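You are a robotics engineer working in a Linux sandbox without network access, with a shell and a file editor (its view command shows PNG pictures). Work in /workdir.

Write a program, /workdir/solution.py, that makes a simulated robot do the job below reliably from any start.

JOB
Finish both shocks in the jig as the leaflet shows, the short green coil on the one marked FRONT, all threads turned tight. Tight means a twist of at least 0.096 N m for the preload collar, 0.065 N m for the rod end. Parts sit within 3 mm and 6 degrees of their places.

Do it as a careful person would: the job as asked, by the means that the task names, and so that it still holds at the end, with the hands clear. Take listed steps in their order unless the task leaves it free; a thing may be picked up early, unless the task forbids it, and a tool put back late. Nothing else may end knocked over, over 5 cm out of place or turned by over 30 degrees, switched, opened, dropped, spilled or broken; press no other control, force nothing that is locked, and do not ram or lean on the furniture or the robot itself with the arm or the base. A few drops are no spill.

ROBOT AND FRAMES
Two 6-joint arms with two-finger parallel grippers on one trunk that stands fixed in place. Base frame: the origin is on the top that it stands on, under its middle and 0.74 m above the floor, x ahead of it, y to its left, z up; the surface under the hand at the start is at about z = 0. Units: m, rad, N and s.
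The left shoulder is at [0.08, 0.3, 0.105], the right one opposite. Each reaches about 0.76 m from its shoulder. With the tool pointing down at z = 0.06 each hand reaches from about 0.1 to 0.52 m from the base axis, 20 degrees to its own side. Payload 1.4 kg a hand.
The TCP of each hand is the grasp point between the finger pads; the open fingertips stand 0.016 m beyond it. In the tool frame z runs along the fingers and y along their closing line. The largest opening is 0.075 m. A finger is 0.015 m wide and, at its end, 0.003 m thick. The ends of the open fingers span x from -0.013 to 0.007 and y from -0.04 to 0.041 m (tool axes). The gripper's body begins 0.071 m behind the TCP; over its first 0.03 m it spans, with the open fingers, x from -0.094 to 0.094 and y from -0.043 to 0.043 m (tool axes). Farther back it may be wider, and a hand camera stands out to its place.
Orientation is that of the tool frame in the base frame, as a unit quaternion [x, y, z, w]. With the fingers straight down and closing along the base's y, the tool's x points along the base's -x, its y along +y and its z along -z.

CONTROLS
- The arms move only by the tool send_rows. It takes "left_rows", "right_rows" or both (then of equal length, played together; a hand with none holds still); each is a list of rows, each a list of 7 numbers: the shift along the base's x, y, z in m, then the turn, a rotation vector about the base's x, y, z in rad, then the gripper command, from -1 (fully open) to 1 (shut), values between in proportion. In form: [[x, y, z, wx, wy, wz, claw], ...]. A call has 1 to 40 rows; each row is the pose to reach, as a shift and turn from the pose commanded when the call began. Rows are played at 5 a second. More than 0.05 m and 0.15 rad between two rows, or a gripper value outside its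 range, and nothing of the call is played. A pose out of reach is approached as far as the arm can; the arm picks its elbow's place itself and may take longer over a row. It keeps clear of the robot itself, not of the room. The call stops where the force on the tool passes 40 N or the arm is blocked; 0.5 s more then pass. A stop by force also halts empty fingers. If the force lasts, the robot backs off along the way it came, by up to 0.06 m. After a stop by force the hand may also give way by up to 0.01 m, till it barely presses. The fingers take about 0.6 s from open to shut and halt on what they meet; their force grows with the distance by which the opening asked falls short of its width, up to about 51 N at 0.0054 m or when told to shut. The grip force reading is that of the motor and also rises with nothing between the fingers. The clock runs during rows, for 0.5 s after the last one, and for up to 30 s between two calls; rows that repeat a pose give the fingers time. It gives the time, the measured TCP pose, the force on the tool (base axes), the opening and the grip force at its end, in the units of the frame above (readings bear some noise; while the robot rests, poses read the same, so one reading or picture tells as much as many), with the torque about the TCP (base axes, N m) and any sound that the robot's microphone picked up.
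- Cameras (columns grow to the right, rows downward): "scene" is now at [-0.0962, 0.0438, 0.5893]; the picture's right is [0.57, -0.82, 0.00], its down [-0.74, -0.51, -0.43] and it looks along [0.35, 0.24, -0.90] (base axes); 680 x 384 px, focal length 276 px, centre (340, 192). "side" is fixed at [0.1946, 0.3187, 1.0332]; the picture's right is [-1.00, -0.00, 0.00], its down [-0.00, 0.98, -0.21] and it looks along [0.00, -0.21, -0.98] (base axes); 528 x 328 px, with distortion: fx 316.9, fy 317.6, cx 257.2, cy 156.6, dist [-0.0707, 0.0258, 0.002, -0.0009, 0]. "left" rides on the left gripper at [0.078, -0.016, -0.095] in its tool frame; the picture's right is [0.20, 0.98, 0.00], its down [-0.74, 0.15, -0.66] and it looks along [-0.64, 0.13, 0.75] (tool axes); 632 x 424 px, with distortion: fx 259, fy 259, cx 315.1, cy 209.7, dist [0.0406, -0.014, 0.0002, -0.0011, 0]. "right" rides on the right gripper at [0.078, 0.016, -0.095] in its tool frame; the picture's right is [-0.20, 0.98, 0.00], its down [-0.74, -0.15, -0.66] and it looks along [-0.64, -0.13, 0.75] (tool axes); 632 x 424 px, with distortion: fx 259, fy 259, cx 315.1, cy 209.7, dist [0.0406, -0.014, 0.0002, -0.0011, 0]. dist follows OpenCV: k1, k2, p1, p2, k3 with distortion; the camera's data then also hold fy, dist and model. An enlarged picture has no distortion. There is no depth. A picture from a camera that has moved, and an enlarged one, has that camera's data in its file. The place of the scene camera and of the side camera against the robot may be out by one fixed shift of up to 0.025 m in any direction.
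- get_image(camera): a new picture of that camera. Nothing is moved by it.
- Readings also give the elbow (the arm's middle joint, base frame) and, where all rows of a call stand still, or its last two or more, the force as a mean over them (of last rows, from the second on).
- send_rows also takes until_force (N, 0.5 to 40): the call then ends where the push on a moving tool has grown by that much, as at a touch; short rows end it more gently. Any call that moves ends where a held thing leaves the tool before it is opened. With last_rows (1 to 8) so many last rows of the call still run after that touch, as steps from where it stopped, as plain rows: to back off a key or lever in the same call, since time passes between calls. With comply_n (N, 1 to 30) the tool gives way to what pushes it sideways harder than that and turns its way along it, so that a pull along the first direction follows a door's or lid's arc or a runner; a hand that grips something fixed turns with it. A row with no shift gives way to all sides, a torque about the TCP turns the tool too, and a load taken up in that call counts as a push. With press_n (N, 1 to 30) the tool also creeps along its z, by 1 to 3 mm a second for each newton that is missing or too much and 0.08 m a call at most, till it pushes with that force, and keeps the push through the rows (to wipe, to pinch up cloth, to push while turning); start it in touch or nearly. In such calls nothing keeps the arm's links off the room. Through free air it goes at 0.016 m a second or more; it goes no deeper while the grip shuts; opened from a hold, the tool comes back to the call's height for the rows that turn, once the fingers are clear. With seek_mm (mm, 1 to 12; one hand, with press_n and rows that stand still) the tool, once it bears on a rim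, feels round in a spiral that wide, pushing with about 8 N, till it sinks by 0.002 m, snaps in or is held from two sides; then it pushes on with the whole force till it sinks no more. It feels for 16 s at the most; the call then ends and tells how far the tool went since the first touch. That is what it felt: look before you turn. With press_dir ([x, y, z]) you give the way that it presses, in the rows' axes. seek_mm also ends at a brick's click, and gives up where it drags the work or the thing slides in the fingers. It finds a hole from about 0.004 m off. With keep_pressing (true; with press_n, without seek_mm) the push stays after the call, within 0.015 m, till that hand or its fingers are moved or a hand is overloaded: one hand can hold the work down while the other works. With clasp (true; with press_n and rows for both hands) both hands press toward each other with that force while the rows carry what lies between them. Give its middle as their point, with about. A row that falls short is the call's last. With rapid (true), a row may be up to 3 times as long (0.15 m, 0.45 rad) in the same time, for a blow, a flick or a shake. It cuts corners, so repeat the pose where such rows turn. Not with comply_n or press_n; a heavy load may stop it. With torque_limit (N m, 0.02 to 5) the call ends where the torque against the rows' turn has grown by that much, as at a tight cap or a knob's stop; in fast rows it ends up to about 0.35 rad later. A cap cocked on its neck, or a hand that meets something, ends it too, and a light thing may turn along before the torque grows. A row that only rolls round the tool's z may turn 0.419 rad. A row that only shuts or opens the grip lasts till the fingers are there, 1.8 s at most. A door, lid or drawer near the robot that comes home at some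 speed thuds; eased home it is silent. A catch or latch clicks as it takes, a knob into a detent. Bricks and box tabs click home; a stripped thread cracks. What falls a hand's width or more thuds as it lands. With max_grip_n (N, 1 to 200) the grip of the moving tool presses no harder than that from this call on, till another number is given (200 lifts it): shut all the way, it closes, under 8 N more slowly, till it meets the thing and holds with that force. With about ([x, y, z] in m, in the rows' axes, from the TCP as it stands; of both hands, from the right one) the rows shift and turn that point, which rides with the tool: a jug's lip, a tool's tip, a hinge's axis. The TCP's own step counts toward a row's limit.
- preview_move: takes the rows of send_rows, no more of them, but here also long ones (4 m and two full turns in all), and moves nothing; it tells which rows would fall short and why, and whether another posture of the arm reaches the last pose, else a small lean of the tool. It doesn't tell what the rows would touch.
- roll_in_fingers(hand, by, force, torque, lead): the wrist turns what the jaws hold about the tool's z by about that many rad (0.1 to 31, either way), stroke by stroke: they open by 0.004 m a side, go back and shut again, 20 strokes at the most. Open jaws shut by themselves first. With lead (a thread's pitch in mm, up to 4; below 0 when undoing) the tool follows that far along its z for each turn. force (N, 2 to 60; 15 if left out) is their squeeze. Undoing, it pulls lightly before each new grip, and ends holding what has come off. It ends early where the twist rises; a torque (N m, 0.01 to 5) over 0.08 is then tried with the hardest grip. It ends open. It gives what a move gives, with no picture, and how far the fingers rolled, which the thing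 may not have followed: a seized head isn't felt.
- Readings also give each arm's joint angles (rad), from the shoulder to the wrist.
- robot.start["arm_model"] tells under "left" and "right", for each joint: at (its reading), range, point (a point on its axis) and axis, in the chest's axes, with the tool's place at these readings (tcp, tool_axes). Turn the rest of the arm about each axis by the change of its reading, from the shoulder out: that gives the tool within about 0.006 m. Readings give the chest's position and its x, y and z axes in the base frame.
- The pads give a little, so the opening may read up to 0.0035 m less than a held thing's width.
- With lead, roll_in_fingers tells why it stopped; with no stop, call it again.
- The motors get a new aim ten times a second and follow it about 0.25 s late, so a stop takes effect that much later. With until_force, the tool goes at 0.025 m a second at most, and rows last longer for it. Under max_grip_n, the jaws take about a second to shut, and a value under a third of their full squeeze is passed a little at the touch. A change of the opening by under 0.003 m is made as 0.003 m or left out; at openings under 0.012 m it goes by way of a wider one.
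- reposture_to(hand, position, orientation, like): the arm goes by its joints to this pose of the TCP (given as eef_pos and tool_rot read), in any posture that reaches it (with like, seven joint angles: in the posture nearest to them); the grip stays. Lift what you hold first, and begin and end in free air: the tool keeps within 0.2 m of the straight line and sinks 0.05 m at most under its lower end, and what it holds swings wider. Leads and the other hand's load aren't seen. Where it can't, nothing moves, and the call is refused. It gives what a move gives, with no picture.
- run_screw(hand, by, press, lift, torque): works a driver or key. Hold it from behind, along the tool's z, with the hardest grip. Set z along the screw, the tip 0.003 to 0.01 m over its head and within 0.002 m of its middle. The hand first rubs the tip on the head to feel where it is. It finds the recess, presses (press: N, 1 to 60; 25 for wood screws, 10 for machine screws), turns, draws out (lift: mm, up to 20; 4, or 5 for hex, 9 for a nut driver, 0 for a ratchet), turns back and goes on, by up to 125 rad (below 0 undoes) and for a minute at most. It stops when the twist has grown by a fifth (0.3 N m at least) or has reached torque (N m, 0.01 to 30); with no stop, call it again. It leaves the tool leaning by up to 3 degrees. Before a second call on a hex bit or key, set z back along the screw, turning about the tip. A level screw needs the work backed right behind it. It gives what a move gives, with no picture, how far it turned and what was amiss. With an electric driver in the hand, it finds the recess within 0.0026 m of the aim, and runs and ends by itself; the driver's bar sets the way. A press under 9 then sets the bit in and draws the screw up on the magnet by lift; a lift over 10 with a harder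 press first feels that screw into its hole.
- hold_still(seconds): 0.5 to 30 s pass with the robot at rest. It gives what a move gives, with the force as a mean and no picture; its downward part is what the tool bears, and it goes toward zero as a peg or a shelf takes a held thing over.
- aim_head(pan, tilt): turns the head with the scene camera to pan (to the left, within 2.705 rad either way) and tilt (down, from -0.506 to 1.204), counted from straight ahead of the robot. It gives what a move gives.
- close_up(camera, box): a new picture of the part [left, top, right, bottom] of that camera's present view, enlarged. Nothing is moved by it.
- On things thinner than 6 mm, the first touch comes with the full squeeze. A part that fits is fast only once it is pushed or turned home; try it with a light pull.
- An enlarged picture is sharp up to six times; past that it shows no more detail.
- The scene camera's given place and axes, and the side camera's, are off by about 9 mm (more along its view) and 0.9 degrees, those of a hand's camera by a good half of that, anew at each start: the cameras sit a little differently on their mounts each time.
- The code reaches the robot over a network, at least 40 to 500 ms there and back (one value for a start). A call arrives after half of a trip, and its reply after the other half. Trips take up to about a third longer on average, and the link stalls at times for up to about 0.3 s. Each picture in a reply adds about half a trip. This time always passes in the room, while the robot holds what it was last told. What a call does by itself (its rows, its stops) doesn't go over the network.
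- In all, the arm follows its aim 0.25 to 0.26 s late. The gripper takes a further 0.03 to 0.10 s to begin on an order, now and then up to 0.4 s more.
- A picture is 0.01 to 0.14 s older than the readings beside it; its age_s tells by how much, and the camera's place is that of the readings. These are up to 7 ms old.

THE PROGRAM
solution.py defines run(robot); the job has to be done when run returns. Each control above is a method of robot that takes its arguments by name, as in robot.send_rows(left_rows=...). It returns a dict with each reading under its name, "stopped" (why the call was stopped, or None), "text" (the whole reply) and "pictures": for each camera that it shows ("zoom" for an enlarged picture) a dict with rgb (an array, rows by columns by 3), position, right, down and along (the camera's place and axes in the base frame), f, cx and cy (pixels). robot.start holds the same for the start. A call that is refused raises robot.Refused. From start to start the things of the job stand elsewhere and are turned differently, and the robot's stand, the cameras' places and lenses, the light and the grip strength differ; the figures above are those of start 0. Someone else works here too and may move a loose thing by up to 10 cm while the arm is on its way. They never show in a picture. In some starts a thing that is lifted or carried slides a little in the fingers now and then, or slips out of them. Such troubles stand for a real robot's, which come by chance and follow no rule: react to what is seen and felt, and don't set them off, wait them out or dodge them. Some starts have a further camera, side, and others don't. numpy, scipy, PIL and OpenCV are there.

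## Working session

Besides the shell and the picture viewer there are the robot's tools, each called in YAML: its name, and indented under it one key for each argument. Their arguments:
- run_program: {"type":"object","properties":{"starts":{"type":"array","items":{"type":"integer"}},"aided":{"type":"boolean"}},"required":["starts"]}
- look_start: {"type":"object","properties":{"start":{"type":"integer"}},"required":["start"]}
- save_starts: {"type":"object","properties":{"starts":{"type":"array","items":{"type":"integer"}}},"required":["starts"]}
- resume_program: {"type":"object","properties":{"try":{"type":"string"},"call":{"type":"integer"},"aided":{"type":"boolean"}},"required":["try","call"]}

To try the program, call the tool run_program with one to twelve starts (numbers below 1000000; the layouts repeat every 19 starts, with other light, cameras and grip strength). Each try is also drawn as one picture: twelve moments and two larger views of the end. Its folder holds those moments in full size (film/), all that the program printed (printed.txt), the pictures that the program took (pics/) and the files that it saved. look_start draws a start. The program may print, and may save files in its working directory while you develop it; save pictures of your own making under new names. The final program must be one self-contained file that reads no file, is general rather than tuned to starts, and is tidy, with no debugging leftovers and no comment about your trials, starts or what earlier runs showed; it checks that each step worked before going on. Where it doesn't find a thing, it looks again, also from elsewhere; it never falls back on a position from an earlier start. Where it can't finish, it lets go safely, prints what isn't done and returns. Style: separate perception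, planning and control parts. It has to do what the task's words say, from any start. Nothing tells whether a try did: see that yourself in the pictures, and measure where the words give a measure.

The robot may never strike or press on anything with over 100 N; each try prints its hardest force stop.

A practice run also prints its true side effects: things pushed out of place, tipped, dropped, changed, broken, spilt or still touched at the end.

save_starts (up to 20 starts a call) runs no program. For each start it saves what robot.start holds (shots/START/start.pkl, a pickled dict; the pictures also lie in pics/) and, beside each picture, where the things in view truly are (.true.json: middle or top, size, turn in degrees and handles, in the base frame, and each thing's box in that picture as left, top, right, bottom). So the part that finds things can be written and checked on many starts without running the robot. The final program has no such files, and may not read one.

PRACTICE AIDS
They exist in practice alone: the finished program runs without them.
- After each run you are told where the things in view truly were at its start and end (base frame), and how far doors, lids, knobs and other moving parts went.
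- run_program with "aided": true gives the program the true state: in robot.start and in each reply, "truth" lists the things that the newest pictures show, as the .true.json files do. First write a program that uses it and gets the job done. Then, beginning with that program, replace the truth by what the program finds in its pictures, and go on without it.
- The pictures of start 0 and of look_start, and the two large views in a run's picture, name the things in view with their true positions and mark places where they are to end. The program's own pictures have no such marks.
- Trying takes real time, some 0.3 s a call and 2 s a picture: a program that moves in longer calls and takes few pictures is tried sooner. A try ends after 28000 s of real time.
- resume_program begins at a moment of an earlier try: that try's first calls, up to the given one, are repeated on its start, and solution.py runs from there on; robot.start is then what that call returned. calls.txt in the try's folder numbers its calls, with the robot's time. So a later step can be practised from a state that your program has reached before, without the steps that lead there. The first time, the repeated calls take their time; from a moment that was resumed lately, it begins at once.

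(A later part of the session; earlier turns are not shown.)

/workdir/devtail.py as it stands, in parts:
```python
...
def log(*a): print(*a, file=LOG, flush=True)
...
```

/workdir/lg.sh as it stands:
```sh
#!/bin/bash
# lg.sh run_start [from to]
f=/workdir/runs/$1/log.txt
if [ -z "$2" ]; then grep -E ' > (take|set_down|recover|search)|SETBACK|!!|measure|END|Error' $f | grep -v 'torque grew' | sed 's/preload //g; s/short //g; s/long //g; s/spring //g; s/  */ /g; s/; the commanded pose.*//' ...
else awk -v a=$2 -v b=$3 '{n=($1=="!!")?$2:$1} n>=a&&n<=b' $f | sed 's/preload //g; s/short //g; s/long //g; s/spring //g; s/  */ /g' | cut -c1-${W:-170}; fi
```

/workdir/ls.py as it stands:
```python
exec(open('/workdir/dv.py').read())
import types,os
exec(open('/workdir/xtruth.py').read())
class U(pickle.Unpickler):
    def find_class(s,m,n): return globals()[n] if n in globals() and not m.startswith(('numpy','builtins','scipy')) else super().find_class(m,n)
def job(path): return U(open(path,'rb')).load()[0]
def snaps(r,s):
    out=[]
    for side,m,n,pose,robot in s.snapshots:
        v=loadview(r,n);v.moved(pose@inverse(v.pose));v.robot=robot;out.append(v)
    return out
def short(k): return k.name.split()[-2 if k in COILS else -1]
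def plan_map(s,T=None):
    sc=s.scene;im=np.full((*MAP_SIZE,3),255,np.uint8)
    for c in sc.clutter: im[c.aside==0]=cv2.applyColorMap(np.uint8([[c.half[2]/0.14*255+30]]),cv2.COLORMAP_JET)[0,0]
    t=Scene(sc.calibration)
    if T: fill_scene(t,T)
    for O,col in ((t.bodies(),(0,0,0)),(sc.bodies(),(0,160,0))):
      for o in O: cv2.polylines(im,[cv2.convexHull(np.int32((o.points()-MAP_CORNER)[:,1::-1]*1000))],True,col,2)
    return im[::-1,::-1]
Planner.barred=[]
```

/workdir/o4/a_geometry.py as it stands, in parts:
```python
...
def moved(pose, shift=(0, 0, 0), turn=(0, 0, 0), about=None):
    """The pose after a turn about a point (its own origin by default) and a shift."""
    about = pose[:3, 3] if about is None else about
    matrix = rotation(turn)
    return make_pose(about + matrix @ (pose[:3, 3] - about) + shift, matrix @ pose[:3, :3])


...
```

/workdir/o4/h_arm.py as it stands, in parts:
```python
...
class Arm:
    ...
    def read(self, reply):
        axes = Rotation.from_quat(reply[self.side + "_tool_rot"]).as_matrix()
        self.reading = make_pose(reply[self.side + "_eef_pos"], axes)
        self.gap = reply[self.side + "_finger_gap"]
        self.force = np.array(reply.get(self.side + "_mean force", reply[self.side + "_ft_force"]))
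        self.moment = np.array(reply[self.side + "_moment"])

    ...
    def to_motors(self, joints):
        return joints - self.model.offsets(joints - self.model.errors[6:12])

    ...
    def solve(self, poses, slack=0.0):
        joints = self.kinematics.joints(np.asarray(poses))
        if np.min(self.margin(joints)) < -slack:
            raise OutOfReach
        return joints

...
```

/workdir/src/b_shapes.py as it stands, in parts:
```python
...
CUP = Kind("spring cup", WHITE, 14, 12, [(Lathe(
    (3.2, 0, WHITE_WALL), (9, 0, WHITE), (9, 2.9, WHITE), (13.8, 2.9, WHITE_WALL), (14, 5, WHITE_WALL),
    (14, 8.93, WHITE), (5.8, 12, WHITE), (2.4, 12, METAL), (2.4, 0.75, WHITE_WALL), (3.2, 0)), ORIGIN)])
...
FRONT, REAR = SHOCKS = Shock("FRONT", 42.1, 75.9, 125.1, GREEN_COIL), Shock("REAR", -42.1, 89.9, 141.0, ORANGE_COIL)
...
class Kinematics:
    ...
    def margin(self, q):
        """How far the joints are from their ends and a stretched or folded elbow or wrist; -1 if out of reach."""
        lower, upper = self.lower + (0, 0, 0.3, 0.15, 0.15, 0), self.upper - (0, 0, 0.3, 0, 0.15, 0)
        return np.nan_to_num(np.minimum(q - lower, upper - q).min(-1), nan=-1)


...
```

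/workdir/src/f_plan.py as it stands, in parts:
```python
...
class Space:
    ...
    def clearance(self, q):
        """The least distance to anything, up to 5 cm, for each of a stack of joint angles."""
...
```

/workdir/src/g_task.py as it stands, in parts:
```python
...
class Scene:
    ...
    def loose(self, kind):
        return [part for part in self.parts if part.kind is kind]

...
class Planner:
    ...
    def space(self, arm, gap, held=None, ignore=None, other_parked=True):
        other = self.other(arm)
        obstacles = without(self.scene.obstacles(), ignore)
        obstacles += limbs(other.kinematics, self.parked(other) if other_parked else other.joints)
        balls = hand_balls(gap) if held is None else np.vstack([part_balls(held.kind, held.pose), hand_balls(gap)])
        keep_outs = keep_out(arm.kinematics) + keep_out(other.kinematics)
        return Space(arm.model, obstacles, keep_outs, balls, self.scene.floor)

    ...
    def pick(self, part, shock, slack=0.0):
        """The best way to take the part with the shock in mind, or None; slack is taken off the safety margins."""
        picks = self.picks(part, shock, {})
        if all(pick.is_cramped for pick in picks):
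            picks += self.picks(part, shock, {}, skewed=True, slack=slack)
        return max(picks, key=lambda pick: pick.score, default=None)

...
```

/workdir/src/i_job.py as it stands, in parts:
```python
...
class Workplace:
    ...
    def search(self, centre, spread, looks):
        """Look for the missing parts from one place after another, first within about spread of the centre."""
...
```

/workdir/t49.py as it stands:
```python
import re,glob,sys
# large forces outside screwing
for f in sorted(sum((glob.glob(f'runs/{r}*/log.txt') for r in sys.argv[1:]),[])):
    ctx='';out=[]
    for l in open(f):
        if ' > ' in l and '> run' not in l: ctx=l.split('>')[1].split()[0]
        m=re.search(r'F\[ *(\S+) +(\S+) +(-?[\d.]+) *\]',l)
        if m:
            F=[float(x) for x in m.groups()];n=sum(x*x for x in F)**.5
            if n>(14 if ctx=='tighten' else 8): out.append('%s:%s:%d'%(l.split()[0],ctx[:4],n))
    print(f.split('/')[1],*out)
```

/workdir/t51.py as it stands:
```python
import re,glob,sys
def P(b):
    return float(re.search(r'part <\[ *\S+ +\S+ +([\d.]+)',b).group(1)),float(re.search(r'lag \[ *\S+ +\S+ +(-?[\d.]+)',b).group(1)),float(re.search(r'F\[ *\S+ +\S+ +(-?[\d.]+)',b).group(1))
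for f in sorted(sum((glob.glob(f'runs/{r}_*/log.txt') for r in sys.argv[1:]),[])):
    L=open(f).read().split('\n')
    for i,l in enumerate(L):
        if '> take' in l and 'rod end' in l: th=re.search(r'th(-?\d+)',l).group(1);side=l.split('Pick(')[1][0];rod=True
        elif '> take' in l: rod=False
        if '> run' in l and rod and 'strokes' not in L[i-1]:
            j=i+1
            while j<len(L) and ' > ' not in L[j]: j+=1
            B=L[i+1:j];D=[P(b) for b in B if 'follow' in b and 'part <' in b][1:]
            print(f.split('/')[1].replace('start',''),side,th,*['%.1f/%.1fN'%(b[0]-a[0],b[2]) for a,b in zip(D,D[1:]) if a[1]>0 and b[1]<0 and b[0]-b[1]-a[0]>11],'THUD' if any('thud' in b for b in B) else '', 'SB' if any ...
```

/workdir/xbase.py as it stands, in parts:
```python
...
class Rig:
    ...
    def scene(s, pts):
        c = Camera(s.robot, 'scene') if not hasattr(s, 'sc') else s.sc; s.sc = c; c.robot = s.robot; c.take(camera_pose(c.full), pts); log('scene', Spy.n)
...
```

run_program:
  starts: [95,96,97,98,99,100,177,102,103,104,110,113]

```text
start 95: the program ran to its end; ended at 1737 s after 733 calls; force stops 0; side effects: none; picture: runs/045_start95/film.png
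truly, at the start (base frame, m): short green coil middle [0.362, -0.037, 0.042], turned -96.0 degrees; spring cup middle [0.166, 0.072, 0.006], turned 87.0 degrees; long orange coil middle [0.313, 0.446, 0.042], turned 141.0 degrees; spring cup middle [0.191, 0.021, 0.006], turned -13.0 degrees; preload collar middle [0.163, -0.058, 0.005], turned -114.0 degrees; rod end middle [0.06, -0.124, 0.006], turned -133.0 degrees; preload collar middle [0.371, 0.381, 0.009], turned -68.0 degrees; rod end middle [0.399, 0.063, 0.006], turned -108.0 degrees; peg board middle [0.328, 0.315, 0.01], turned -81.0 degrees; stripped gear middle [0.309, -0.235, 0.02], turned -90.0 degrees; leaflet middle [0.529, -0.4, 0.133], turned -90.0 degrees; gear board middle [0.265, -0.235, 0.011], turned -90.0 degrees; leaflet middle [0.556, 0.183, 0.133], turned -85.0 degrees; new gear middle [0.221, -0.235, 0.02], turned -90.0 degrees; mug middle [0.57, 0.5, 0.048], turned 130.0 degrees; peg board middle [0.322, -0.06, 0.01], turned -96.0 degrees
truly, at the end (base frame, m): short green coil middle [0.306, 0.152, 0.075], turned -106.0 degrees; spring cup middle [0.305, 0.068, 0.128], turned 67.0 degrees; long orange coil middle [0.306, 0.068, 0.083], turned 31.0 degrees; spring cup middle [0.305, 0.153, 0.112], turned 75.0 degrees; preload collar middle [0.305, 0.152, 0.036], turned -14.0 degrees; rod end middle [0.305, 0.152, 0.132], turned 63.0 degrees; preload collar middle [0.305, 0.068, 0.037], turned -140.0 degrees; rod end middle [0.305, 0.068, 0.148], turned 120.0 degrees; peg board middle [0.328, 0.315, 0.01], turned -81.0 degrees; new gear middle [0.221, -0.235, 0.02], turned -90.0 degrees; stripped gear middle [0.309, -0.235, 0.02], turned -90.0 degrees; gear board middle [0.265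, -0.235, 0.011], turned -90.0 degrees; leaflet middle [0.529, -0.4, 0.133], turned -90.0 degrees; scrap tray middle [0.332, -0.57, 0.012], turned -90.0 degrees; leaflet middle [0.556, 0.183, 0.133], turned -85.0 degrees; clutch board middle [0.205, -0.605, 0.011], turned -90.0 degrees
Both shocks are finished.

start 96: the program ran to its end; ended at 1484 s after 691 calls; force stops 0; side effects: none; picture: runs/045_start96/film.png
truly, at the start (base frame, m): short green coil middle [0.377, -0.14, 0.042], turned -88.0 degrees; spring cup middle [0.195, -0.195, 0.006], turned 68.0 degrees; long orange coil middle [0.23, 0.157, 0.05], turned -105.0 degrees; spring cup middle [0.301, -0.079, 0.013], turned -127.0 degrees; preload collar middle [0.359, 0.075, 0.005], turned 161.0 degrees; rod end middle [0.254, -0.021, 0.006], turned 89.0 degrees; preload collar middle [0.203, 0.018, 0.005], turned -18.0 degrees; rod end middle [0.364, 0.125, 0.006], turned -104.0 degrees; stripped gear middle [0.309, -0.335, 0.02], turned -90.0 degrees; gear board middle [0.265, -0.335, 0.011], turned -90.0 degrees; peg board middle [0.34, -0.168, 0.01], turned -88.0 degrees; new gear middle [0.221, -0.335, 0.02], turned -90.0 degrees; mug middle [0.57, 0.4, 0.048], turned 130.0 degrees; leaflet middle [0.529, -0.5, 0.133], turned -90.0 degrees; leaflet middle [0.536, 0.049, 0.133], turned -94.0 degrees; peg board middle [0.187, 0.14, 0.01], turned -105.0 degrees
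truly, at the end (base frame, m): short green coil middle [0.305, 0.051, 0.075], turned -86.0 degrees; spring cup middle [0.305, 0.052, 0.112], turned 128.0 degrees; long orange coil middle [0.305, -0.032, 0.083], turned -119.0 degrees; spring cup middle [0.305, -0.032, 0.128], turned -122.0 degrees; preload collar middle [0.305, -0.032, 0.036], turned -116.0 degrees; rod end middle [0.305, -0.032, 0.148], turned -20.0 degrees; preload collar middle [0.305, 0.052, 0.037], turned -17.0 degrees; rod end middle [0.305, 0.052, 0.132], turned -11.0 degrees; stripped gear middle [0.309, -0.335, 0.02], turned -90.0 degrees; new gear middle [0.221, -0.335, 0.02], turned -90.0 degrees; gear board middle [0.265, -0.335, 0.011], turned -90.0 degrees; peg board middle [0.34, -0.167, 0.01], turned -88.0 degrees; peg board middle [0.186, 0.139, 0.01], turned -105.0 degrees; leaflet middle [0.529, -0.5, 0.133], turned -90.0 degrees; mug middle [0.57, 0.4, 0.048], turned 130.0 degrees; leaflet middle [0.536, 0.049, 0.133], turned -94.0 degrees
Both shocks are finished.

start 97: the program ran to its end; ended at 1742 s after 718 calls; force stops 0; side effects: none; picture: runs/045_start97/film.png
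truly, at the start (base frame, m): short green coil middle [0.252, -0.039, 0.026], turned 162.0 degrees; spring cup middle [0.253, 0.159, 0.009], turned -144.0 degrees; long orange coil middle [0.26, 0.386, 0.042], turned -141.0 degrees; spring cup middle [0.052, 0.067, 0.006], turned 66.0 degrees; preload collar middle [0.33, -0.179, 0.005], turned 10.0 degrees; rod end middle [0.352, -0.17, 0.006], turned 3.0 degrees; preload collar middle [0.172, -0.008, 0.005], turned 87.0 degrees; rod end middle [0.334, -0.09, 0.006], turned 63.0 degrees; stripped gear middle [0.259, -0.285, 0.02], turned -90.0 degrees; leaflet middle [0.497, 0.076, 0.133], turned -84.0 degrees; peg board middle [0.235, 0.238, 0.01], turned -90.0 degrees; gear board middle [0.215, -0.285, 0.011], turned -90.0 degrees; peg board middle [0.22, -0.122, 0.01], turned -85.0 degrees; leaflet middle [0.485, -0.449, 0.133], turned -91.0 degrees; new gear middle [0.171, -0.285, 0.02], turned -90.0 degrees; mug middle [0.52, 0.45, 0.048], turned 130.0 degrees
truly, at the end (base frame, m): short green coil middle [0.255, 0.101, 0.075], turned -63.0 degrees; spring cup middle [0.255, 0.102, 0.112], turned 161.0 degrees; long orange coil middle [0.255, 0.018, 0.083], turned 103.0 degrees; spring cup middle [0.255, 0.018, 0.128], turned -147.0 degrees; preload collar middle [0.255, 0.018, 0.037], turned 38.0 degrees; rod end middle [0.255, 0.018, 0.148], turned -140.0 degrees; preload collar middle [0.255, 0.102, 0.036], turned 126.0 degrees; rod end middle [0.255, 0.102, 0.132], turned 61.0 degrees; stripped gear middle [0.259, -0.285, 0.02], turned -90.0 degrees; gear board middle [0.215, -0.285, 0.011], turned -90.0 degrees; new gear middle [0.171, -0.285, 0.02], turned -90.0 degrees; peg board middle [0.235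, 0.238, 0.01], turned -90.0 degrees; leaflet middle [0.485, -0.449, 0.133], turned -91.0 degrees; peg board middle [0.22, -0.123, 0.01], turned -85.0 degrees; mug middle [0.52, 0.45, 0.048], turned 130.0 degrees; scrap tray middle [0.282, -0.62, 0.012], turned -90.0 degrees
Both shocks are finished.

start 98: the program ran to its end; ended at 1684 s after 702 calls; force stops 0; side effects: none; picture: runs/045_start98/film.png
truly, at the start (base frame, m): short green coil middle [0.381, -0.086, 0.013], turned -162.0 degrees; spring cup middle [0.355, 0.053, 0.006], turned 141.0 degrees; long orange coil middle [0.346, 0.117, 0.013], turned 149.0 degrees; spring cup middle [0.108, -0.102, 0.006], turned -45.0 degrees; preload collar middle [0.167, -0.064, 0.005], turned -82.0 degrees; rod end middle [0.187, 0.015, 0.006], turned -177.0 degrees; preload collar middle [0.319, -0.058, 0.005], turned 124.0 degrees; rod end middle [0.134, 0.116, 0.006], turned 46.0 degrees; mug middle [0.52, 0.4, 0.048], turned 130.0 degrees; stripped gear middle [0.259, -0.335, 0.02], turned -90.0 degrees; peg board middle [0.235, -0.168, 0.01], turned -90.0 degrees; peg board middle [0.235, 0.188, 0.01], turned -90.0 degrees; gear board middle [0.215, -0.335, 0.011], turned -90.0 degrees; new gear middle [0.171, -0.335, 0.02], turned -90.0 degrees; leaflet middle [0.514, 0.028, 0.133], turned -86.0 degrees; leaflet middle [0.479, -0.5, 0.133], turned -90.0 degrees
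truly, at the end (base frame, m): short green coil middle [0.255, 0.052, 0.075], turned -60.0 degrees; spring cup middle [0.255, 0.052, 0.112], turned 138.0 degrees; long orange coil middle [0.255, -0.032, 0.083], turned 60.0 degrees; spring cup middle [0.255, -0.032, 0.128], turned 43.0 degrees; preload collar middle [0.255, -0.032, 0.036], turned -23.0 degrees; rod end middle [0.255, 0.052, 0.132], turned -86.0 degrees; preload collar middle [0.255, 0.052, 0.036], turned -166.0 degrees; rod end middle [0.255, -0.032, 0.148], turned 155.0 degrees; stripped gear middle [0.259, -0.335, 0.02], turned -90.0 degrees; gear board middle [0.215, -0.335, 0.011], turned -90.0 degrees; new gear middle [0.171, -0.335, 0.02], turned -90.0 degrees; peg board middle [0.235, 0.188, 0.01], turned -90.0 degrees; peg board middle [0.235, -0.168, 0.01], turned -90.0 degrees; leaflet middle [0.479, -0.5, 0.133], turned -90.0 degrees; mug middle [0.52, 0.4, 0.048], turned 130.0 degrees; leaflet middle [0.514, 0.028, 0.133], turned -86.0 degrees
FRONT short green coil: the short green coil is not where it was; trying again
REAR spring cup: the spring cup is not where it was; trying again
Both shocks are finished.

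start 99: the program ran to its end; ended at 1539 s after 647 calls; force stops 0; side effects: none; picture: runs/045_start99/film.png
truly, at the start (base frame, m): short green coil middle [0.294, -0.04, 0.013], turned -56.0 degrees; spring cup middle [0.225, 0.038, 0.006], turned -104.0 degrees; long orange coil middle [0.332, 0.389, 0.013], turned -14.0 degrees; spring cup middle [0.165, 0.162, 0.006], turned -77.0 degrees; preload collar middle [0.393, -0.149, 0.005], turned -112.0 degrees; rod end middle [0.374, -0.008, 0.006], turned -106.0 degrees; preload collar middle [0.214, 0.109, 0.005], turned 24.0 degrees; rod end middle [0.26, 0.051, 0.006], turned 6.0 degrees; stripped gear middle [0.309, -0.235, 0.02], turned -90.0 degrees; leaflet middle [0.529, -0.4, 0.133], turned -90.0 degrees; peg board middle [0.269, 0.294, 0.01], turned -104.0 degrees; gear board middle [0.265, -0.235, 0.011], turned -90.0 degrees; leaflet middle [0.533, 0.145, 0.133], turned -94.0 degrees; new gear middle [0.221, -0.235, 0.02], turned -90.0 degrees; mug middle [0.57, 0.5, 0.048], turned 130.0 degrees; scrap tray middle [0.332, -0.57, 0.012], turned -90.0 degrees
truly, at the end (base frame, m): short green coil middle [0.305, 0.152, 0.075], turned -159.0 degrees; spring cup middle [0.305, 0.152, 0.112], turned -126.0 degrees; long orange coil middle [0.305, 0.068, 0.083], turned 157.0 degrees; spring cup middle [0.305, 0.068, 0.128], turned -149.0 degrees; preload collar middle [0.305, 0.068, 0.036], turned -84.0 degrees; rod end middle [0.305, 0.152, 0.132], turned -43.0 degrees; preload collar middle [0.305, 0.152, 0.036], turned -56.0 degrees; rod end middle [0.305, 0.068, 0.148], turned -62.0 degrees; peg board middle [0.269, 0.294, 0.01], turned -104.0 degrees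; stripped gear middle [0.309, -0.235, 0.02], turned -90.0 degrees; new gear middle [0.221, -0.235, 0.02], turned -90.0 degrees; gear board middle [0.265, -0.235, 0.011], turned -90.0 degrees; leaflet middle [0.529, -0.4, 0.133], turned -90.0 degrees; scrap tray middle [0.332, -0.57, 0.012], turned -90.0 degrees; leaflet middle [0.533, 0.145, 0.133], turned -94.0 degrees; peg board middle [0.19, -0.075, 0.01], turned -121.0 degrees
REAR preload collar: the preload collar is not where it was; trying again
Both shocks are finished.

start 100: the program ran to its end; ended at 1619 s after 802 calls; force stops 0; side effects: none; picture: runs/045_start100/film.png
truly, at the start (base frame, m): short green coil middle [0.301, -0.211, 0.042], turned -78.0 degrees; spring cup middle [0.148, -0.252, 0.006], turned 17.0 degrees; long orange coil middle [0.21, 0.186, 0.042], turned -85.0 degrees; spring cup middle [0.115, -0.109, 0.006], turned -169.0 degrees; preload collar middle [0.302, -0.352, 0.005], turned -33.0 degrees; rod end middle [0.353, -0.345, 0.006], turned 163.0 degrees; preload collar middle [0.262, -0.063, 0.005], turned 70.0 degrees; rod end middle [0.196, -0.046, 0.006], turned -13.0 degrees; peg board middle [0.273, -0.256, 0.01], turned -96.0 degrees; stripped gear middle [0.309, -0.435, 0.02], turned -90.0 degrees; mug middle [0.57, 0.3, 0.048], turned 130.0 degrees; leaflet middle [0.514, -0.112, 0.133], turned -80.0 degrees; gear board middle [0.265, -0.435, 0.011], turned -90.0 degrees; new gear middle [0.221, -0.435, 0.02], turned -90.0 degrees; peg board middle [0.285, 0.088, 0.01], turned -90.0 degrees; leaflet middle [0.529, -0.6, 0.133], turned -90.0 degrees
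truly, at the end (base frame, m): short green coil middle [0.305, -0.048, 0.075], turned -38.0 degrees; spring cup middle [0.305, -0.132, 0.128], turned 175.0 degrees; long orange coil middle [0.306, -0.132, 0.083], turned -130.0 degrees; spring cup middle [0.305, -0.048, 0.112], turned -52.0 degrees; preload collar middle [0.305, -0.048, 0.036], turned 45.0 degrees; rod end middle [0.305, -0.132, 0.148], turned 120.0 degrees; preload collar middle [0.305, -0.132, 0.036], turned 30.0 degrees; rod end middle [0.305, -0.048, 0.132], turned 7.0 degrees; stripped gear middle [0.309, -0.435, 0.02], turned -90.0 degrees; peg board middle [0.273, -0.256, 0.01], turned -96.0 degrees; new gear middle [0.221, -0.435, 0.02], turned -90.0 degrees; gear board middle [0.265, -0.435, 0.011], turned -90.0 degrees; peg board middle [0.285, 0.088, 0.01], turned -90.0 degrees; mug middle [0.57, 0.3, 0.048], turned 130.0 degrees; leaflet middle [0.514, -0.112, 0.133], turned -80.0 degrees; leaflet middle [0.529, -0.6, 0.133], turned -90.0 degrees
REAR spring cup: no free path; trying again
REAR spring cup: out of reach; trying again
Both shocks are finished.

start 177: the program ran to its end; ended at 1517 s after 785 calls; force stops 0; side effects: none; picture: runs/045_start177/film.png
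truly, at the start (base frame, m): short green coil middle [0.23, -0.138, 0.042], turned -79.0 degrees; spring cup middle [0.349, -0.126, 0.006], turned 154.0 degrees; long orange coil middle [0.307, 0.175, 0.05], turned -117.0 degrees; spring cup middle [0.313, 0.301, 0.006], turned -99.0 degrees; preload collar middle [0.252, 0.009, 0.005], turned 72.0 degrees; rod end middle [0.344, -0.01, 0.006], turned 35.0 degrees; preload collar middle [0.177, 0.214, 0.005], turned -10.0 degrees; rod end middle [0.366, 0.235, 0.006], turned 89.0 degrees; stripped gear middle [0.309, -0.335, 0.02], turned -90.0 degrees; gear board middle [0.265, -0.335, 0.011], turned -90.0 degrees; peg board middle [0.285, 0.188, 0.01], turned -90.0 degrees; new gear middle [0.221, -0.335, 0.02], turned -90.0 degrees; mug middle [0.57, 0.4, 0.048], turned 130.0 degrees; leaflet middle [0.529, -0.5, 0.133], turned -90.0 degrees; peg board middle [0.198, -0.172, 0.01], turned -79.0 degrees; leaflet middle [0.534, -0.008, 0.133], turned -87.0 degrees
truly, at the end (base frame, m): short green coil middle [0.305, 0.052, 0.075], turned -48.0 degrees; spring cup middle [0.305, 0.052, 0.112], turned 150.0 degrees; long orange coil middle [0.305, -0.032, 0.083], turned -97.0 degrees; spring cup middle [0.305, -0.032, 0.128], turned -53.0 degrees; preload collar middle [0.305, 0.052, 0.036], turned 72.0 degrees; rod end middle [0.305, -0.032, 0.148], turned 27.0 degrees; preload collar middle [0.305, -0.032, 0.036], turned -92.0 degrees; rod end middle [0.305, 0.052, 0.132], turned 53.0 degrees; stripped gear middle [0.309, -0.335, 0.02], turned -90.0 degrees; new gear middle [0.221, -0.335, 0.02], turned -90.0 degrees; gear board middle [0.265, -0.335, 0.011], turned -90.0 degrees; peg board middle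 [0.285, 0.188, 0.01], turned -90.0 degrees; peg board middle [0.198, -0.171, 0.01], turned -78.0 degrees; leaflet middle [0.529, -0.5, 0.133], turned -90.0 degrees; mug middle [0.57, 0.4, 0.048], turned 130.0 degrees; scrap tray middle [0.332, -0.67, 0.012], turned -90.0 degrees
REAR spring cup: the spring cup is not where it was; trying again
REAR rod end: the rod end is not where it was; trying again
Both shocks are finished.

start 102: the program ran to its end; ended at 1576 s after 685 calls; force stops 0; side effects: none; picture: runs/045_start102/film.png
truly, at the start (base frame, m): short green coil middle [0.316, -0.135, 0.042], turned -99.0 degrees; spring cup middle [0.237, -0.136, 0.017], turned 179.0 degrees; long orange coil middle [0.223, 0.166, 0.05], turned -119.0 degrees; spring cup middle [0.153, -0.056, 0.006], turned 157.0 degrees; preload collar middle [0.143, -0.143, 0.005], turned 51.0 degrees; rod end middle [0.216, -0.27, 0.006], turned 16.0 degrees; preload collar middle [0.355, 0.149, 0.005], turned -34.0 degrees; rod end middle [0.281, 0.277, 0.006], turned 0.0 degrees; stripped gear middle [0.309, -0.335, 0.02], turned -90.0 degrees; gear board middle [0.265, -0.335, 0.011], turned -90.0 degrees; new gear middle [0.221, -0.335, 0.02], turned -90.0 degrees; mug middle [0.57, 0.4, 0.048], turned 130.0 degrees; peg board middle [0.274, -0.155, 0.01], turned -99.0 degrees; leaflet middle [0.529, -0.5, 0.133], turned -90.0 degrees; peg board middle [0.177, 0.161, 0.01], turned -119.0 degrees; leaflet middle [0.535, 0.02, 0.133], turned -100.0 degrees
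truly, at the end (base frame, m): short green coil middle [0.305, 0.052, 0.075], turned -104.0 degrees; spring cup middle [0.305, -0.033, 0.128], turned -104.0 degrees; long orange coil middle [0.305, -0.033, 0.083], turned -141.0 degrees; spring cup middle [0.305, 0.052, 0.112], turned -125.0 degrees; preload collar middle [0.305, 0.052, 0.036], turned 143.0 degrees; rod end middle [0.305, -0.032, 0.148], turned 41.0 degrees; preload collar middle [0.305, -0.032, 0.036], turned -103.0 degrees; rod end middle [0.305, 0.052, 0.132], turned 31.0 degrees; stripped gear middle [0.31, -0.336, 0.02], turned -89.0 degrees; new gear middle [0.222, -0.338, 0.02], turned -92.0 degrees; gear board middle [0.266, -0.337, 0.011], turned -89.0 degrees; peg board middle [0.274, -0.155, 0.01], turned -99.0 degrees; peg board middle [0.177, 0.16, 0.01], turned -120.0 degrees; leaflet middle [0.529, -0.5, 0.133], turned -90.0 degrees; mug middle [0.57, 0.4, 0.048], turned 130.0 degrees; scrap tray middle [0.332, -0.67, 0.012], turned -90.0 degrees
Both shocks are finished.

start 103: the program ran to its end; ended at 1552 s after 672 calls; force stops 0; side effects: none; picture: runs/045_start103/film.png
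truly, at the start (base frame, m): short green coil middle [0.409, 0.054, 0.034], turned -83.0 degrees; spring cup middle [0.097, -0.153, 0.006], turned -165.0 degrees; long orange coil middle [0.378, 0.425, 0.042], turned 145.0 degrees; spring cup middle [0.262, 0.082, 0.006], turned 157.0 degrees; preload collar middle [0.217, 0.143, 0.005], turned -93.0 degrees; rod end middle [0.111, -0.083, 0.006], turned 177.0 degrees; preload collar middle [0.183, 0.224, 0.005], turned -173.0 degrees; rod end middle [0.413, 0.133, 0.006], turned 160.0 degrees; stripped gear middle [0.309, -0.235, 0.02], turned -90.0 degrees; peg board middle [0.285, 0.288, 0.01], turned -90.0 degrees; leaflet middle [0.529, -0.4, 0.133], turned -90.0 degrees; gear board middle [0.265, -0.235, 0.011], turned -90.0 degrees; new gear middle [0.221, -0.235, 0.02], turned -90.0 degrees; leaflet middle [0.558, 0.107, 0.133], turned -95.0 degrees; mug middle [0.57, 0.5, 0.048], turned 130.0 degrees; peg board middle [0.285, -0.068, 0.01], turned -90.0 degrees
truly, at the end (base frame, m): short green coil middle [0.305, 0.152, 0.075], turned -33.0 degrees; spring cup middle [0.305, 0.152, 0.112], turned -29.0 degrees; long orange coil middle [0.306, 0.068, 0.083], turned 95.0 degrees; spring cup middle [0.305, 0.068, 0.128], turned 39.0 degrees; preload collar middle [0.305, 0.152, 0.036], turned -153.0 degrees; rod end middle [0.305, 0.068, 0.148], turned 59.0 degrees; preload collar middle [0.305, 0.068, 0.036], turned 125.0 degrees; rod end middle [0.305, 0.152, 0.132], turned -60.0 degrees; stripped gear middle [0.309, -0.235, 0.02], turned -90.0 degrees; peg board middle [0.285, 0.288, 0.01], turned -90.0 degrees; new gear middle [0.221, -0.235, 0.02], turned -90.0 degrees; gear board middle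 [0.265, -0.235, 0.011], turned -90.0 degrees; leaflet middle [0.529, -0.4, 0.133], turned -90.0 degrees; peg board middle [0.285, -0.068, 0.01], turned -90.0 degrees; scrap tray middle [0.332, -0.57, 0.012], turned -90.0 degrees; clutch board middle [0.205, -0.605, 0.011], turned -90.0 degrees
REAR spring cup: the hand is held up; trying again
Both shocks are finished.

start 104: the program ran to its end; ended at 1563 s after 746 calls; force stops 0; side effects: none; picture: runs/045_start104/film.png
truly, at the start (base frame, m): short green coil middle [0.344, -0.115, 0.034], turned -143.0 degrees; spring cup middle [0.384, -0.248, 0.006], turned -101.0 degrees; long orange coil middle [0.385, 0.171, 0.05], turned 52.0 degrees; spring cup middle [0.194, 0.102, 0.006], turned -91.0 degrees; preload collar middle [0.222, -0.093, 0.005], turned 98.0 degrees; rod end middle [0.081, -0.132, 0.006], turned -5.0 degrees; preload collar middle [0.225, 0.012, 0.005], turned 130.0 degrees; rod end middle [0.265, -0.04, 0.006], turned 24.0 degrees; stripped gear middle [0.309, -0.385, 0.02], turned -90.0 degrees; peg board middle [0.332, 0.185, 0.01], turned -115.0 degrees; peg board middle [0.285, -0.218, 0.01], turned -90.0 degrees; gear board middle [0.265, -0.385, 0.011], turned -90.0 degrees; mug middle [0.57, 0.35, 0.048], turned 130.0 degrees; new gear middle [0.221, -0.385, 0.02], turned -90.0 degrees; leaflet middle [0.529, -0.55, 0.133], turned -90.0 degrees; leaflet middle [0.549, 0.007, 0.133], turned -89.0 degrees
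truly, at the end (base frame, m): short green coil middle [0.306, 0.002, 0.075], turned -105.0 degrees; spring cup middle [0.305, 0.002, 0.112], turned -28.0 degrees; long orange coil middle [0.305, -0.082, 0.083], turned -24.0 degrees; spring cup middle [0.305, -0.082, 0.128], turned -173.0 degrees; preload collar middle [0.305, -0.082, 0.036], turned 118.0 degrees; rod end middle [0.305, 0.002, 0.132], turned -166.0 degrees; preload collar middle [0.305, 0.002, 0.036], turned 59.0 degrees; rod end middle [0.305, -0.082, 0.148], turned 148.0 degrees; stripped gear middle [0.309, -0.385, 0.02], turned -90.0 degrees; new gear middle [0.221, -0.385, 0.02], turned -90.0 degrees; gear board middle [0.265, -0.385, 0.011], turned -90.0 degrees; peg board middle [0.285, -0.218, 0.01], turned -90.0 degrees; peg board middle [0.332, 0.186, 0.01], turned -114.0 degrees; mug middle [0.57, 0.35, 0.048], turned 130.0 degrees; leaflet middle [0.529, -0.55, 0.133], turned -90.0 degrees; leaflet middle [0.549, 0.007, 0.133], turned -89.0 degrees
Both shocks are finished.

start 110: the program ran to its end; ended at 1688 s after 801 calls; force stops 0; side effects: none; picture: runs/045_start110/film.png
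truly, at the start (base frame, m): short green coil middle [0.343, -0.208, 0.013], turned -116.0 degrees; spring cup middle [0.153, -0.253, 0.006], turned -130.0 degrees; long orange coil middle [0.351, 0.2, 0.042], turned 129.0 degrees; spring cup middle [0.215, -0.102, 0.006], turned -132.0 degrees; preload collar middle [0.225, -0.224, 0.009], turned -49.0 degrees; rod end middle [0.396, -0.359, 0.006], turned -57.0 degrees; preload collar middle [0.186, 0.236, 0.005], turned -81.0 degrees; rod end middle [0.224, 0.109, 0.014], turned -170.0 degrees; peg board middle [0.286, -0.281, 0.01], turned -87.0 degrees; stripped gear middle [0.309, -0.435, 0.02], turned -90.0 degrees; gear board middle [0.265, -0.435, 0.011], turned -90.0 degrees; new gear middle [0.221, -0.435, 0.02], turned -90.0 degrees; mug middle [0.57, 0.3, 0.048], turned 130.0 degrees; leaflet middle [0.472, -0.102, 0.133], turned -88.0 degrees; peg board middle [0.27, 0.102, 0.01], turned -96.0 degrees; leaflet middle [0.529, -0.6, 0.133], turned -90.0 degrees
truly, at the end (base frame, m): short green coil middle [0.305, -0.048, 0.075], turned -116.0 degrees; spring cup middle [0.306, -0.132, 0.128], turned -172.0 degrees; long orange coil middle [0.305, -0.132, 0.083], turned 144.0 degrees; spring cup middle [0.305, -0.048, 0.112], turned -75.0 degrees; preload collar middle [0.305, -0.048, 0.036], turned -148.0 degrees; rod end middle [0.305, -0.048, 0.132], turned 14.0 degrees; preload collar middle [0.305, -0.132, 0.036], turned -22.0 degrees; rod end middle [0.305, -0.132, 0.148], turned 23.0 degrees; peg board middle [0.286, -0.281, 0.01], turned -87.0 degrees; stripped gear middle [0.309, -0.435, 0.02], turned -90.0 degrees; new gear middle [0.221, -0.435, 0.02], turned -90.0 degrees; gear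 board middle [0.265, -0.435, 0.011], turned -90.0 degrees; peg board middle [0.27, 0.102, 0.01], turned -96.0 degrees; leaflet middle [0.472, -0.102, 0.133], turned -88.0 degrees; mug middle [0.57, 0.3, 0.048], turned 130.0 degrees; leaflet middle [0.529, -0.6, 0.133], turned -90.0 degrees
Both shocks are finished.

start 113: the program ran to its end; ended at 1349 s after 680 calls; force stops 0; side effects: none; picture: runs/045_start113/film.png
truly, at the start (base frame, m): short green coil middle [0.339, -0.098, 0.034], turned -150.0 degrees; spring cup middle [0.403, -0.079, 0.006], turned 77.0 degrees; long orange coil middle [0.389, 0.047, 0.042], turned -144.0 degrees; spring cup middle [0.261, 0.036, 0.006], turned 136.0 degrees; preload collar middle [0.401, -0.159, 0.005], turned 178.0 degrees; rod end middle [0.13, -0.196, 0.006], turned 103.0 degrees; preload collar middle [0.463, 0.282, 0.005], turned 43.0 degrees; rod end middle [0.205, -0.042, 0.006], turned 17.0 degrees; stripped gear middle [0.309, -0.335, 0.02], turned -90.0 degrees; gear board middle [0.265, -0.335, 0.011], turned -90.0 degrees; peg board middle [0.285, 0.188, 0.01], turned -90.0 degrees; peg board middle [0.285, -0.168, 0.01], turned -90.0 degrees; new gear middle [0.221, -0.335, 0.02], turned -90.0 degrees; mug middle [0.57, 0.4, 0.048], turned 130.0 degrees; leaflet middle [0.529, -0.5, 0.133], turned -90.0 degrees; leaflet middle [0.554, 0.001, 0.133], turned -90.0 degrees
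truly, at the end (base frame, m): short green coil middle [0.305, 0.051, 0.075], turned 22.0 degrees; spring cup middle [0.305, 0.052, 0.112], turned 124.0 degrees; long orange coil middle [0.305, -0.032, 0.083], turned -84.0 degrees; spring cup middle [0.305, -0.032, 0.128], turned -96.0 degrees; preload collar middle [0.305, -0.032, 0.036], turned 159.0 degrees; rod end middle [0.305, 0.052, 0.132], turned 61.0 degrees; preload collar middle [0.305, 0.052, 0.036], turned 62.0 degrees; rod end middle [0.305, -0.032, 0.148], turned 159.0 degrees; stripped gear middle [0.309, -0.335, 0.02], turned -90.0 degrees; new gear middle [0.221, -0.335, 0.02], turned -90.0 degrees; gear board middle [0.265, -0.335, 0.011], turned -90.0 degrees; peg board middle [0.285, 0.188, 0.01], turned -90.0 degrees; peg board middle [0.285, -0.168, 0.01], turned -90.0 degrees; leaflet middle [0.529, -0.5, 0.133], turned -90.0 degrees; mug middle [0.57, 0.4, 0.048], turned 130.0 degrees; scrap tray middle [0.332, -0.67, 0.012], turned -90.0 degrees
Both shocks are finished.
```

```bash
cd /workdir; mkdir -p o5 && cp src/*.py o5/; grep -h -o "heard: [a-z ,]*" runs/04[245]_*/log.txt | sort | uniq -c; python t49.py 045_ | awk 'NF>1'; python t51.py 045 | awk '{$1=$2=$3="";print}' | tr '\n' ';'; echo; cat > t54.py <<'E'
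import re,glob,sys
for f in sorted(sum((glob.glob(f'runs/{r}_*/log.txt') for r in sys.argv[1:]),[])):
    L=open(f).read().split('\n');out=[];cur=None
    for l in L:
        if '> tighten' in l: cur=dict(free=[],stop=False,res=None,k=l.split('tighten')[1].split()[0][0])
        if cur is None: continue
        m=re.search(r'j\[.* (-?\d+)\] F.*M\[ *\S+ +\S+ +(-?[\d.]+)',l)
        if m: last=(int(m.group(1)),float(m.group(2)))
        if '!!' in l and 'torque grew' in l: cur['stop']=True
        if 'stroke  -> False' in l: cur['free'].append(last[1]);cur['stop']=False
        if 'stroke  -> True' in l: cur['res']=(cur['stop'],last);cur['stop']=False
        if 'measure' in l:
            if cur['res']:
                fr=sorted(cur['free'] or [0]);out.append('%s%s %.2f/%d (%.2f)'%(cur['k'],'S' if cur['res'][0] else '-',cur['res'][1][1],cur['res'][1][0],fr[len(fr)//2]))
            cur=None
    print(f.split('/')[1].replace('start',''),' | '.join(out))
E
python t54.py 044 045
```

```text
      2 heard: thud
045_start100 729:take:9
045_start102 506:take:11
045_start103 475:take:8
045_start104 498:set_:9
045_start110 498:take:8
045_start99 208:reco:9 446:take:8 450:take:8 568:take:10
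   13.5/0.6N 1.4/-5.3N;   1.3/-6.9N;   16.2/-0.6N 1.0/-7.4N;   0.9/-4.3N;   1.1/-7.3N;   1.7/-5.6N;   1.0/-6.4N;   0.9/-5.4N;   1.5/-3.3N;   1.5/-3.7N;   0.9/-4.4N;   0.7/-3.8N;   0.8/-6.0N;   0.4/-4.7N;   1.3/-3.0N;   1.3/-4.6N;   1.7/-4.6N;   15.5/-1.9N 2.0/-5.1N;   1.3/-4.6N;   1.2/-5.0N;   1.6/-6.6N;   1.2/-6.1N;   1.5/-7.1N;   15.2/-1.4N 1.1/-7.5N;
044_107 
044_108 
044_76 r- 0.32/34 (0.05)
044_81 p- 0.21/33 (0.06) | r- 0.24/39 (0.04)
044_85 p- 0.23/20 (0.05)
044_86 p- 0.50/44 (0.04) | r- 0.25/35 (0.05)
044_87 
044_90 
044_91 p- 0.50/48 (0.05) | r- 0.23/19 (0.03)
044_92 p- 0.38/29 (0.06)
044_93 
044_94 
045_100 r- 0.23/39 (0.05)
045_102 
045_103 r- 0.21/33 (0.03)
045_104 p- 0.24/16 (0.06) | p- 0.55/54 (0.07)
045_110 p- 0.23/21 (0.07) | p- 0.30/29 (0.05) | r- 0.21/29 (0.03)
045_113 r- 0.24/36 (0.05) | r- 0.23/35 (0.05)
045_177 p- 0.21/16 (0.06) | r- 0.32/31 (0.03)
045_95 p- 0.32/35 (0.04)
045_96 
045_97 
045_98 
045_99 
```

```bash
cd /workdir && sed -i "s/if 'measure' in l/if ' measure ' in l/" t54.py && python t54.py 045; for x in "045_start100 729 729" "045_start102 506 506" "045_start103 475 475" "045_start104 498 498" "045_start110 498 498" "045_start99 208 208" "045_start99 446 446" "045_start99 568 568"; do W=160 ./lg.sh $x | grep follow; done; n=$(grep -m1 "held up" runs/045_start103/log.txt | awk '{print $1}'); W=150 ./lg.sh 045_start103 $((n-6)) $((n))
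```

```text
045_100 pS 0.48/49 (0.08) | pS 0.26/34 (0.06) | rS 0.25/46 (0.05) | rS 0.23/40 (0.00) | r- 0.23/39 (0.05)
045_102 pS 0.27/35 (0.06) | pS 0.60/57 (0.05) | rS 0.28/42 (0.03) | rS 0.27/29 (0.05)
045_103 pS 0.57/49 (0.07) | pS 0.50/51 (0.06) | rS 0.27/30 (0.05) | r- 0.21/33 (0.03)
045_104 pS 0.60/66 (0.06) | pS 0.69/55 (0.07) | rS 0.39/34 (0.05) | rS 0.24/43 (0.06)
045_110 pS 0.42/49 (0.07) | pS 0.54/62 (0.05) | rS 0.33/37 (0.03) | r- 0.21/29 (0.03)
045_113 pS 0.47/46 (0.05) | pS 0.31/42 (0.05) | r- 0.24/36 (0.05) | r- 0.23/35 (0.05)
045_177 pS 0.24/30 (0.06) | pS 0.39/49 (0.06) | r- 0.32/31 (0.03) | rS 0.23/32 (0.04)
045_95 pS 0.46/36 (0.05) | pS 0.46/53 (0.05) | rS 0.24/40 (0.05) | rS 0.33/38 (0.03)
045_96 pS 0.49/43 (0.05) | pS 0.37/44 (0.05) | rS 0.47/36 (0.04) | rS 0.35/20 (0.02)
045_97 pS 0.22/42 (0.05) | pS 0.26/37 (0.05) | rS 0.29/29 (0.04) | rS 0.31/29 (0.05)
045_98 pS 0.47/42 (0.07) | pS 0.42/53 (0.06) | rS 0.35/34 (0.03) | rS 0.25/38 (0.06)
045_99 pS 0.31/35 (0.06) | pS 0.46/52 (0.06) | rS 0.24/44 (0.04) | rS 0.36/46 (0.05)
 729 follow -> lag [ 0.3 0.8 -16.9] j[-11 -7 -30 34 -53 -9] F[ 0.3 7.1 -6.9] M[ 0.12 -0.23 0.02] gap 13.3 part <[ 297.6 -132.4 142.9] z[0.01 0.05 1. ]>
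 506 follow -> lag [ 1.7 0.4 -17.5] j[-15 -29 -24 11 -24 17] F[ 8.5 -3.5 -7.4] M[-0.16 0.05 0.05] gap 13.3 part <[300.9 57.3 123.5] z[ 0.03 -0.02 1. ]>
 475 follow -> lag [ 0.5 0.5 -17.3] j[ 4 -23 -15 57 44 15] F[ 3.4 -2.5 -7.3] M[-0.1 0. 0.06] gap 13.2 part <[306.1 148.5 126.2] z[-0. -0.04 1. ]>
 498 follow -> lag [-0.2 1.3 7.5] j[ -3 15 22 -34 3 2] F[ 1.2 -2.1 8.7] M[-0.23 0.07 0.04] gap 13.3 part <[ 169.5 -147.5 11. ] z[-0.34 0.93 -0.13]>
 498 follow -> lag [0.3 0.8 7.4] j[-2 13 2 5 -2 -3] F[-3.7 5.6 -4.4] M[-0.04 0. -0.02] gap 36.8
 208 follow -> lag [-0.5 -0.4 2.3] j[ 2 17 -25 20 3 2] F[-5.5 7.6 -2.2] M[-0.08 0.01 0.01] gap 39.1
 446 follow -> lag [-0. -0.9 10.4] j[ -1 20 11 -11 -24 0] F[-3.2 4. 6.9] M[ 0.14 0.1 -0.02] gap 13.2 part <[300.2 153.2 126.7] z[-0.02 0.02 1. ]>
 568 follow -> lag [ 0.4 0.2 -17.5] j[-15 -18 -31 11 -30 20] F[ 7. -2.5 -7.5] M[-0.25 0.01 -0.01] gap 13.2 part <[296.5 71.5 139.6] z[ 0.03 -0.01 1. ]>
 404 visit [0.31 0.15 0.06] -> left
 405 add_jig -> Fit(0.85,70,<[304.2 104. -0.3] z[-0. 0. 1.]>)[ 1.2 -0.1 -0.1 0. -2.1 -1.2]
 406 fit_part cup -> Fit(0.93,195,<[305.8 147.2 106.6] z[0. 0. 1.]>)
 406 measure cup FRONT -> 0.0007
406 > complete cup REAR t=845
 406 > take Pick(right cup<[262.9 77.1 1.9] z[-0.01 -0. 1. ]> 3.26 th-29 w37 True) t=845
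 410 SETBACK in settle: the hand is held up
 410 SETBACK in take: the hand is held up
 410 > recover t=867
```

```bash
cd /workdir && W=150 ./lg.sh 045_start103 411 415; cat > t55.py <<'E'
exec(open('ls.py').read())
s=job('runs/045_start103/done4.pkl');P=s.planner
p=P.pick(s.scene.loose(CUP)[0],REAR);a=p.arm
q=a.solve(moved(p.tool,p.lift*p.way));print(q,a.to_motors(q),a.kinematics.upper,a.margin(q),P.space(a,p.opening).clearance(q[None]))
E
python t55.py; sed -n 1,80p src/a_geometry.py
```

```text
 411 follow -> lag [ 0.7 -2.8 -2.6] j[ 3 -5 -3 -12 -1 -4] F[ 1. -3.2 -2.3] M[ 0.07 -0.01 -0.01] gap 36.4
 411 > search [0.26 0.08 0.01] 0.1200 8 t=869
 413 visit [0.23 0.08 0.01] -> left
[ 1.38  0.58  1.3   1.25  0.53 -1.59] [ 1.39  0.57  1.31  1.22  0.49 -1.55] [3.02 2.06 2.81 1.78 1.54 2.06] 0.5142359986882241 [0.01]
"""Assemble two model-car shocks in a jig: collars, coils, spring cups, rod ends."""
import contextlib
import functools
import itertools

import cv2
import numpy as np
from scipy.linalg import block_diag
from scipy.spatial import ConvexHull
from scipy.spatial.transform import Rotation

MM = 0.001
DEG = np.pi / 180
X, Y, Z = np.eye(3)

# =============================================================================
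# Geometry: a pose is a 4 x 4 matrix
# =============================================================================


def norm(v):
    return float(np.sqrt(np.dot(v, v)))


def unit(v):
    return v / np.maximum(np.linalg.norm(v, axis=-1, keepdims=True), 1e-12)


def skew(v):
    return np.array([[0, -v[2], v[1]], [v[2], 0, -v[0]], [-v[1], v[0], 0]])


def rotation(vector):
    angle = norm(vector)
    if angle < 1e-12:
        return np.eye(3)
    k = skew(vector) / angle
    return np.eye(3) + np.sin(angle) * k + (1 - np.cos(angle)) * k @ k


def rotation_vector(matrix):
    axis = 0.5 * (matrix - matrix.T)[(2, 0, 1), (1, 2, 0)]
    sine, cosine = norm(axis), 0.5 * (np.trace(matrix[:3, :3]) - 1)
    if cosine < -0.99:
        return Rotation.from_matrix(matrix[:3, :3]).as_rotvec()
    return axis * (np.arctan2(sine, cosine) / sine if sine > 1e-9 else 1.0)


def swing(a, b):
    """The shortest rotation vector that takes direction a to direction b."""
    axis = np.cross(a, b)
    return unit(axis) * np.arctan2(norm(axis), np.dot(a, b))


def make_pose(position=(0, 0, 0), turn=(0, 0, 0)):
    pose = np.eye(4)
    pose[:3, :3] = turn if np.ndim(turn) == 2 else rotation(turn)
    pose[:3, 3] = position
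    return pose


def inverse(pose):
    return make_pose(-pose[:3, 3] @ pose[:3, :3], pose[:3, :3].T)


def transform(pose, points):
    return np.asarray(points) @ pose[:3, :3].T + pose[:3, 3]


def moved(pose, shift=(0, 0, 0), turn=(0, 0, 0), about=None):
    """The pose after a turn about a point (its own origin by default) and a shift."""
    about = pose[:3, 3] if about is None else about
    matrix = rotation(turn)
    return make_pose(about + matrix @ (pose[:3, 3] - about) + shift, matrix @ pose[:3, :3])


def difference(goal, pose):
    """The shift and turn, as six numbers, that take pose to goal."""
    return np.r_[goal[:3, 3] - pose[:3, 3], rotation_vector(goal[:3, :3] @ pose[:3, :3].T)]
```

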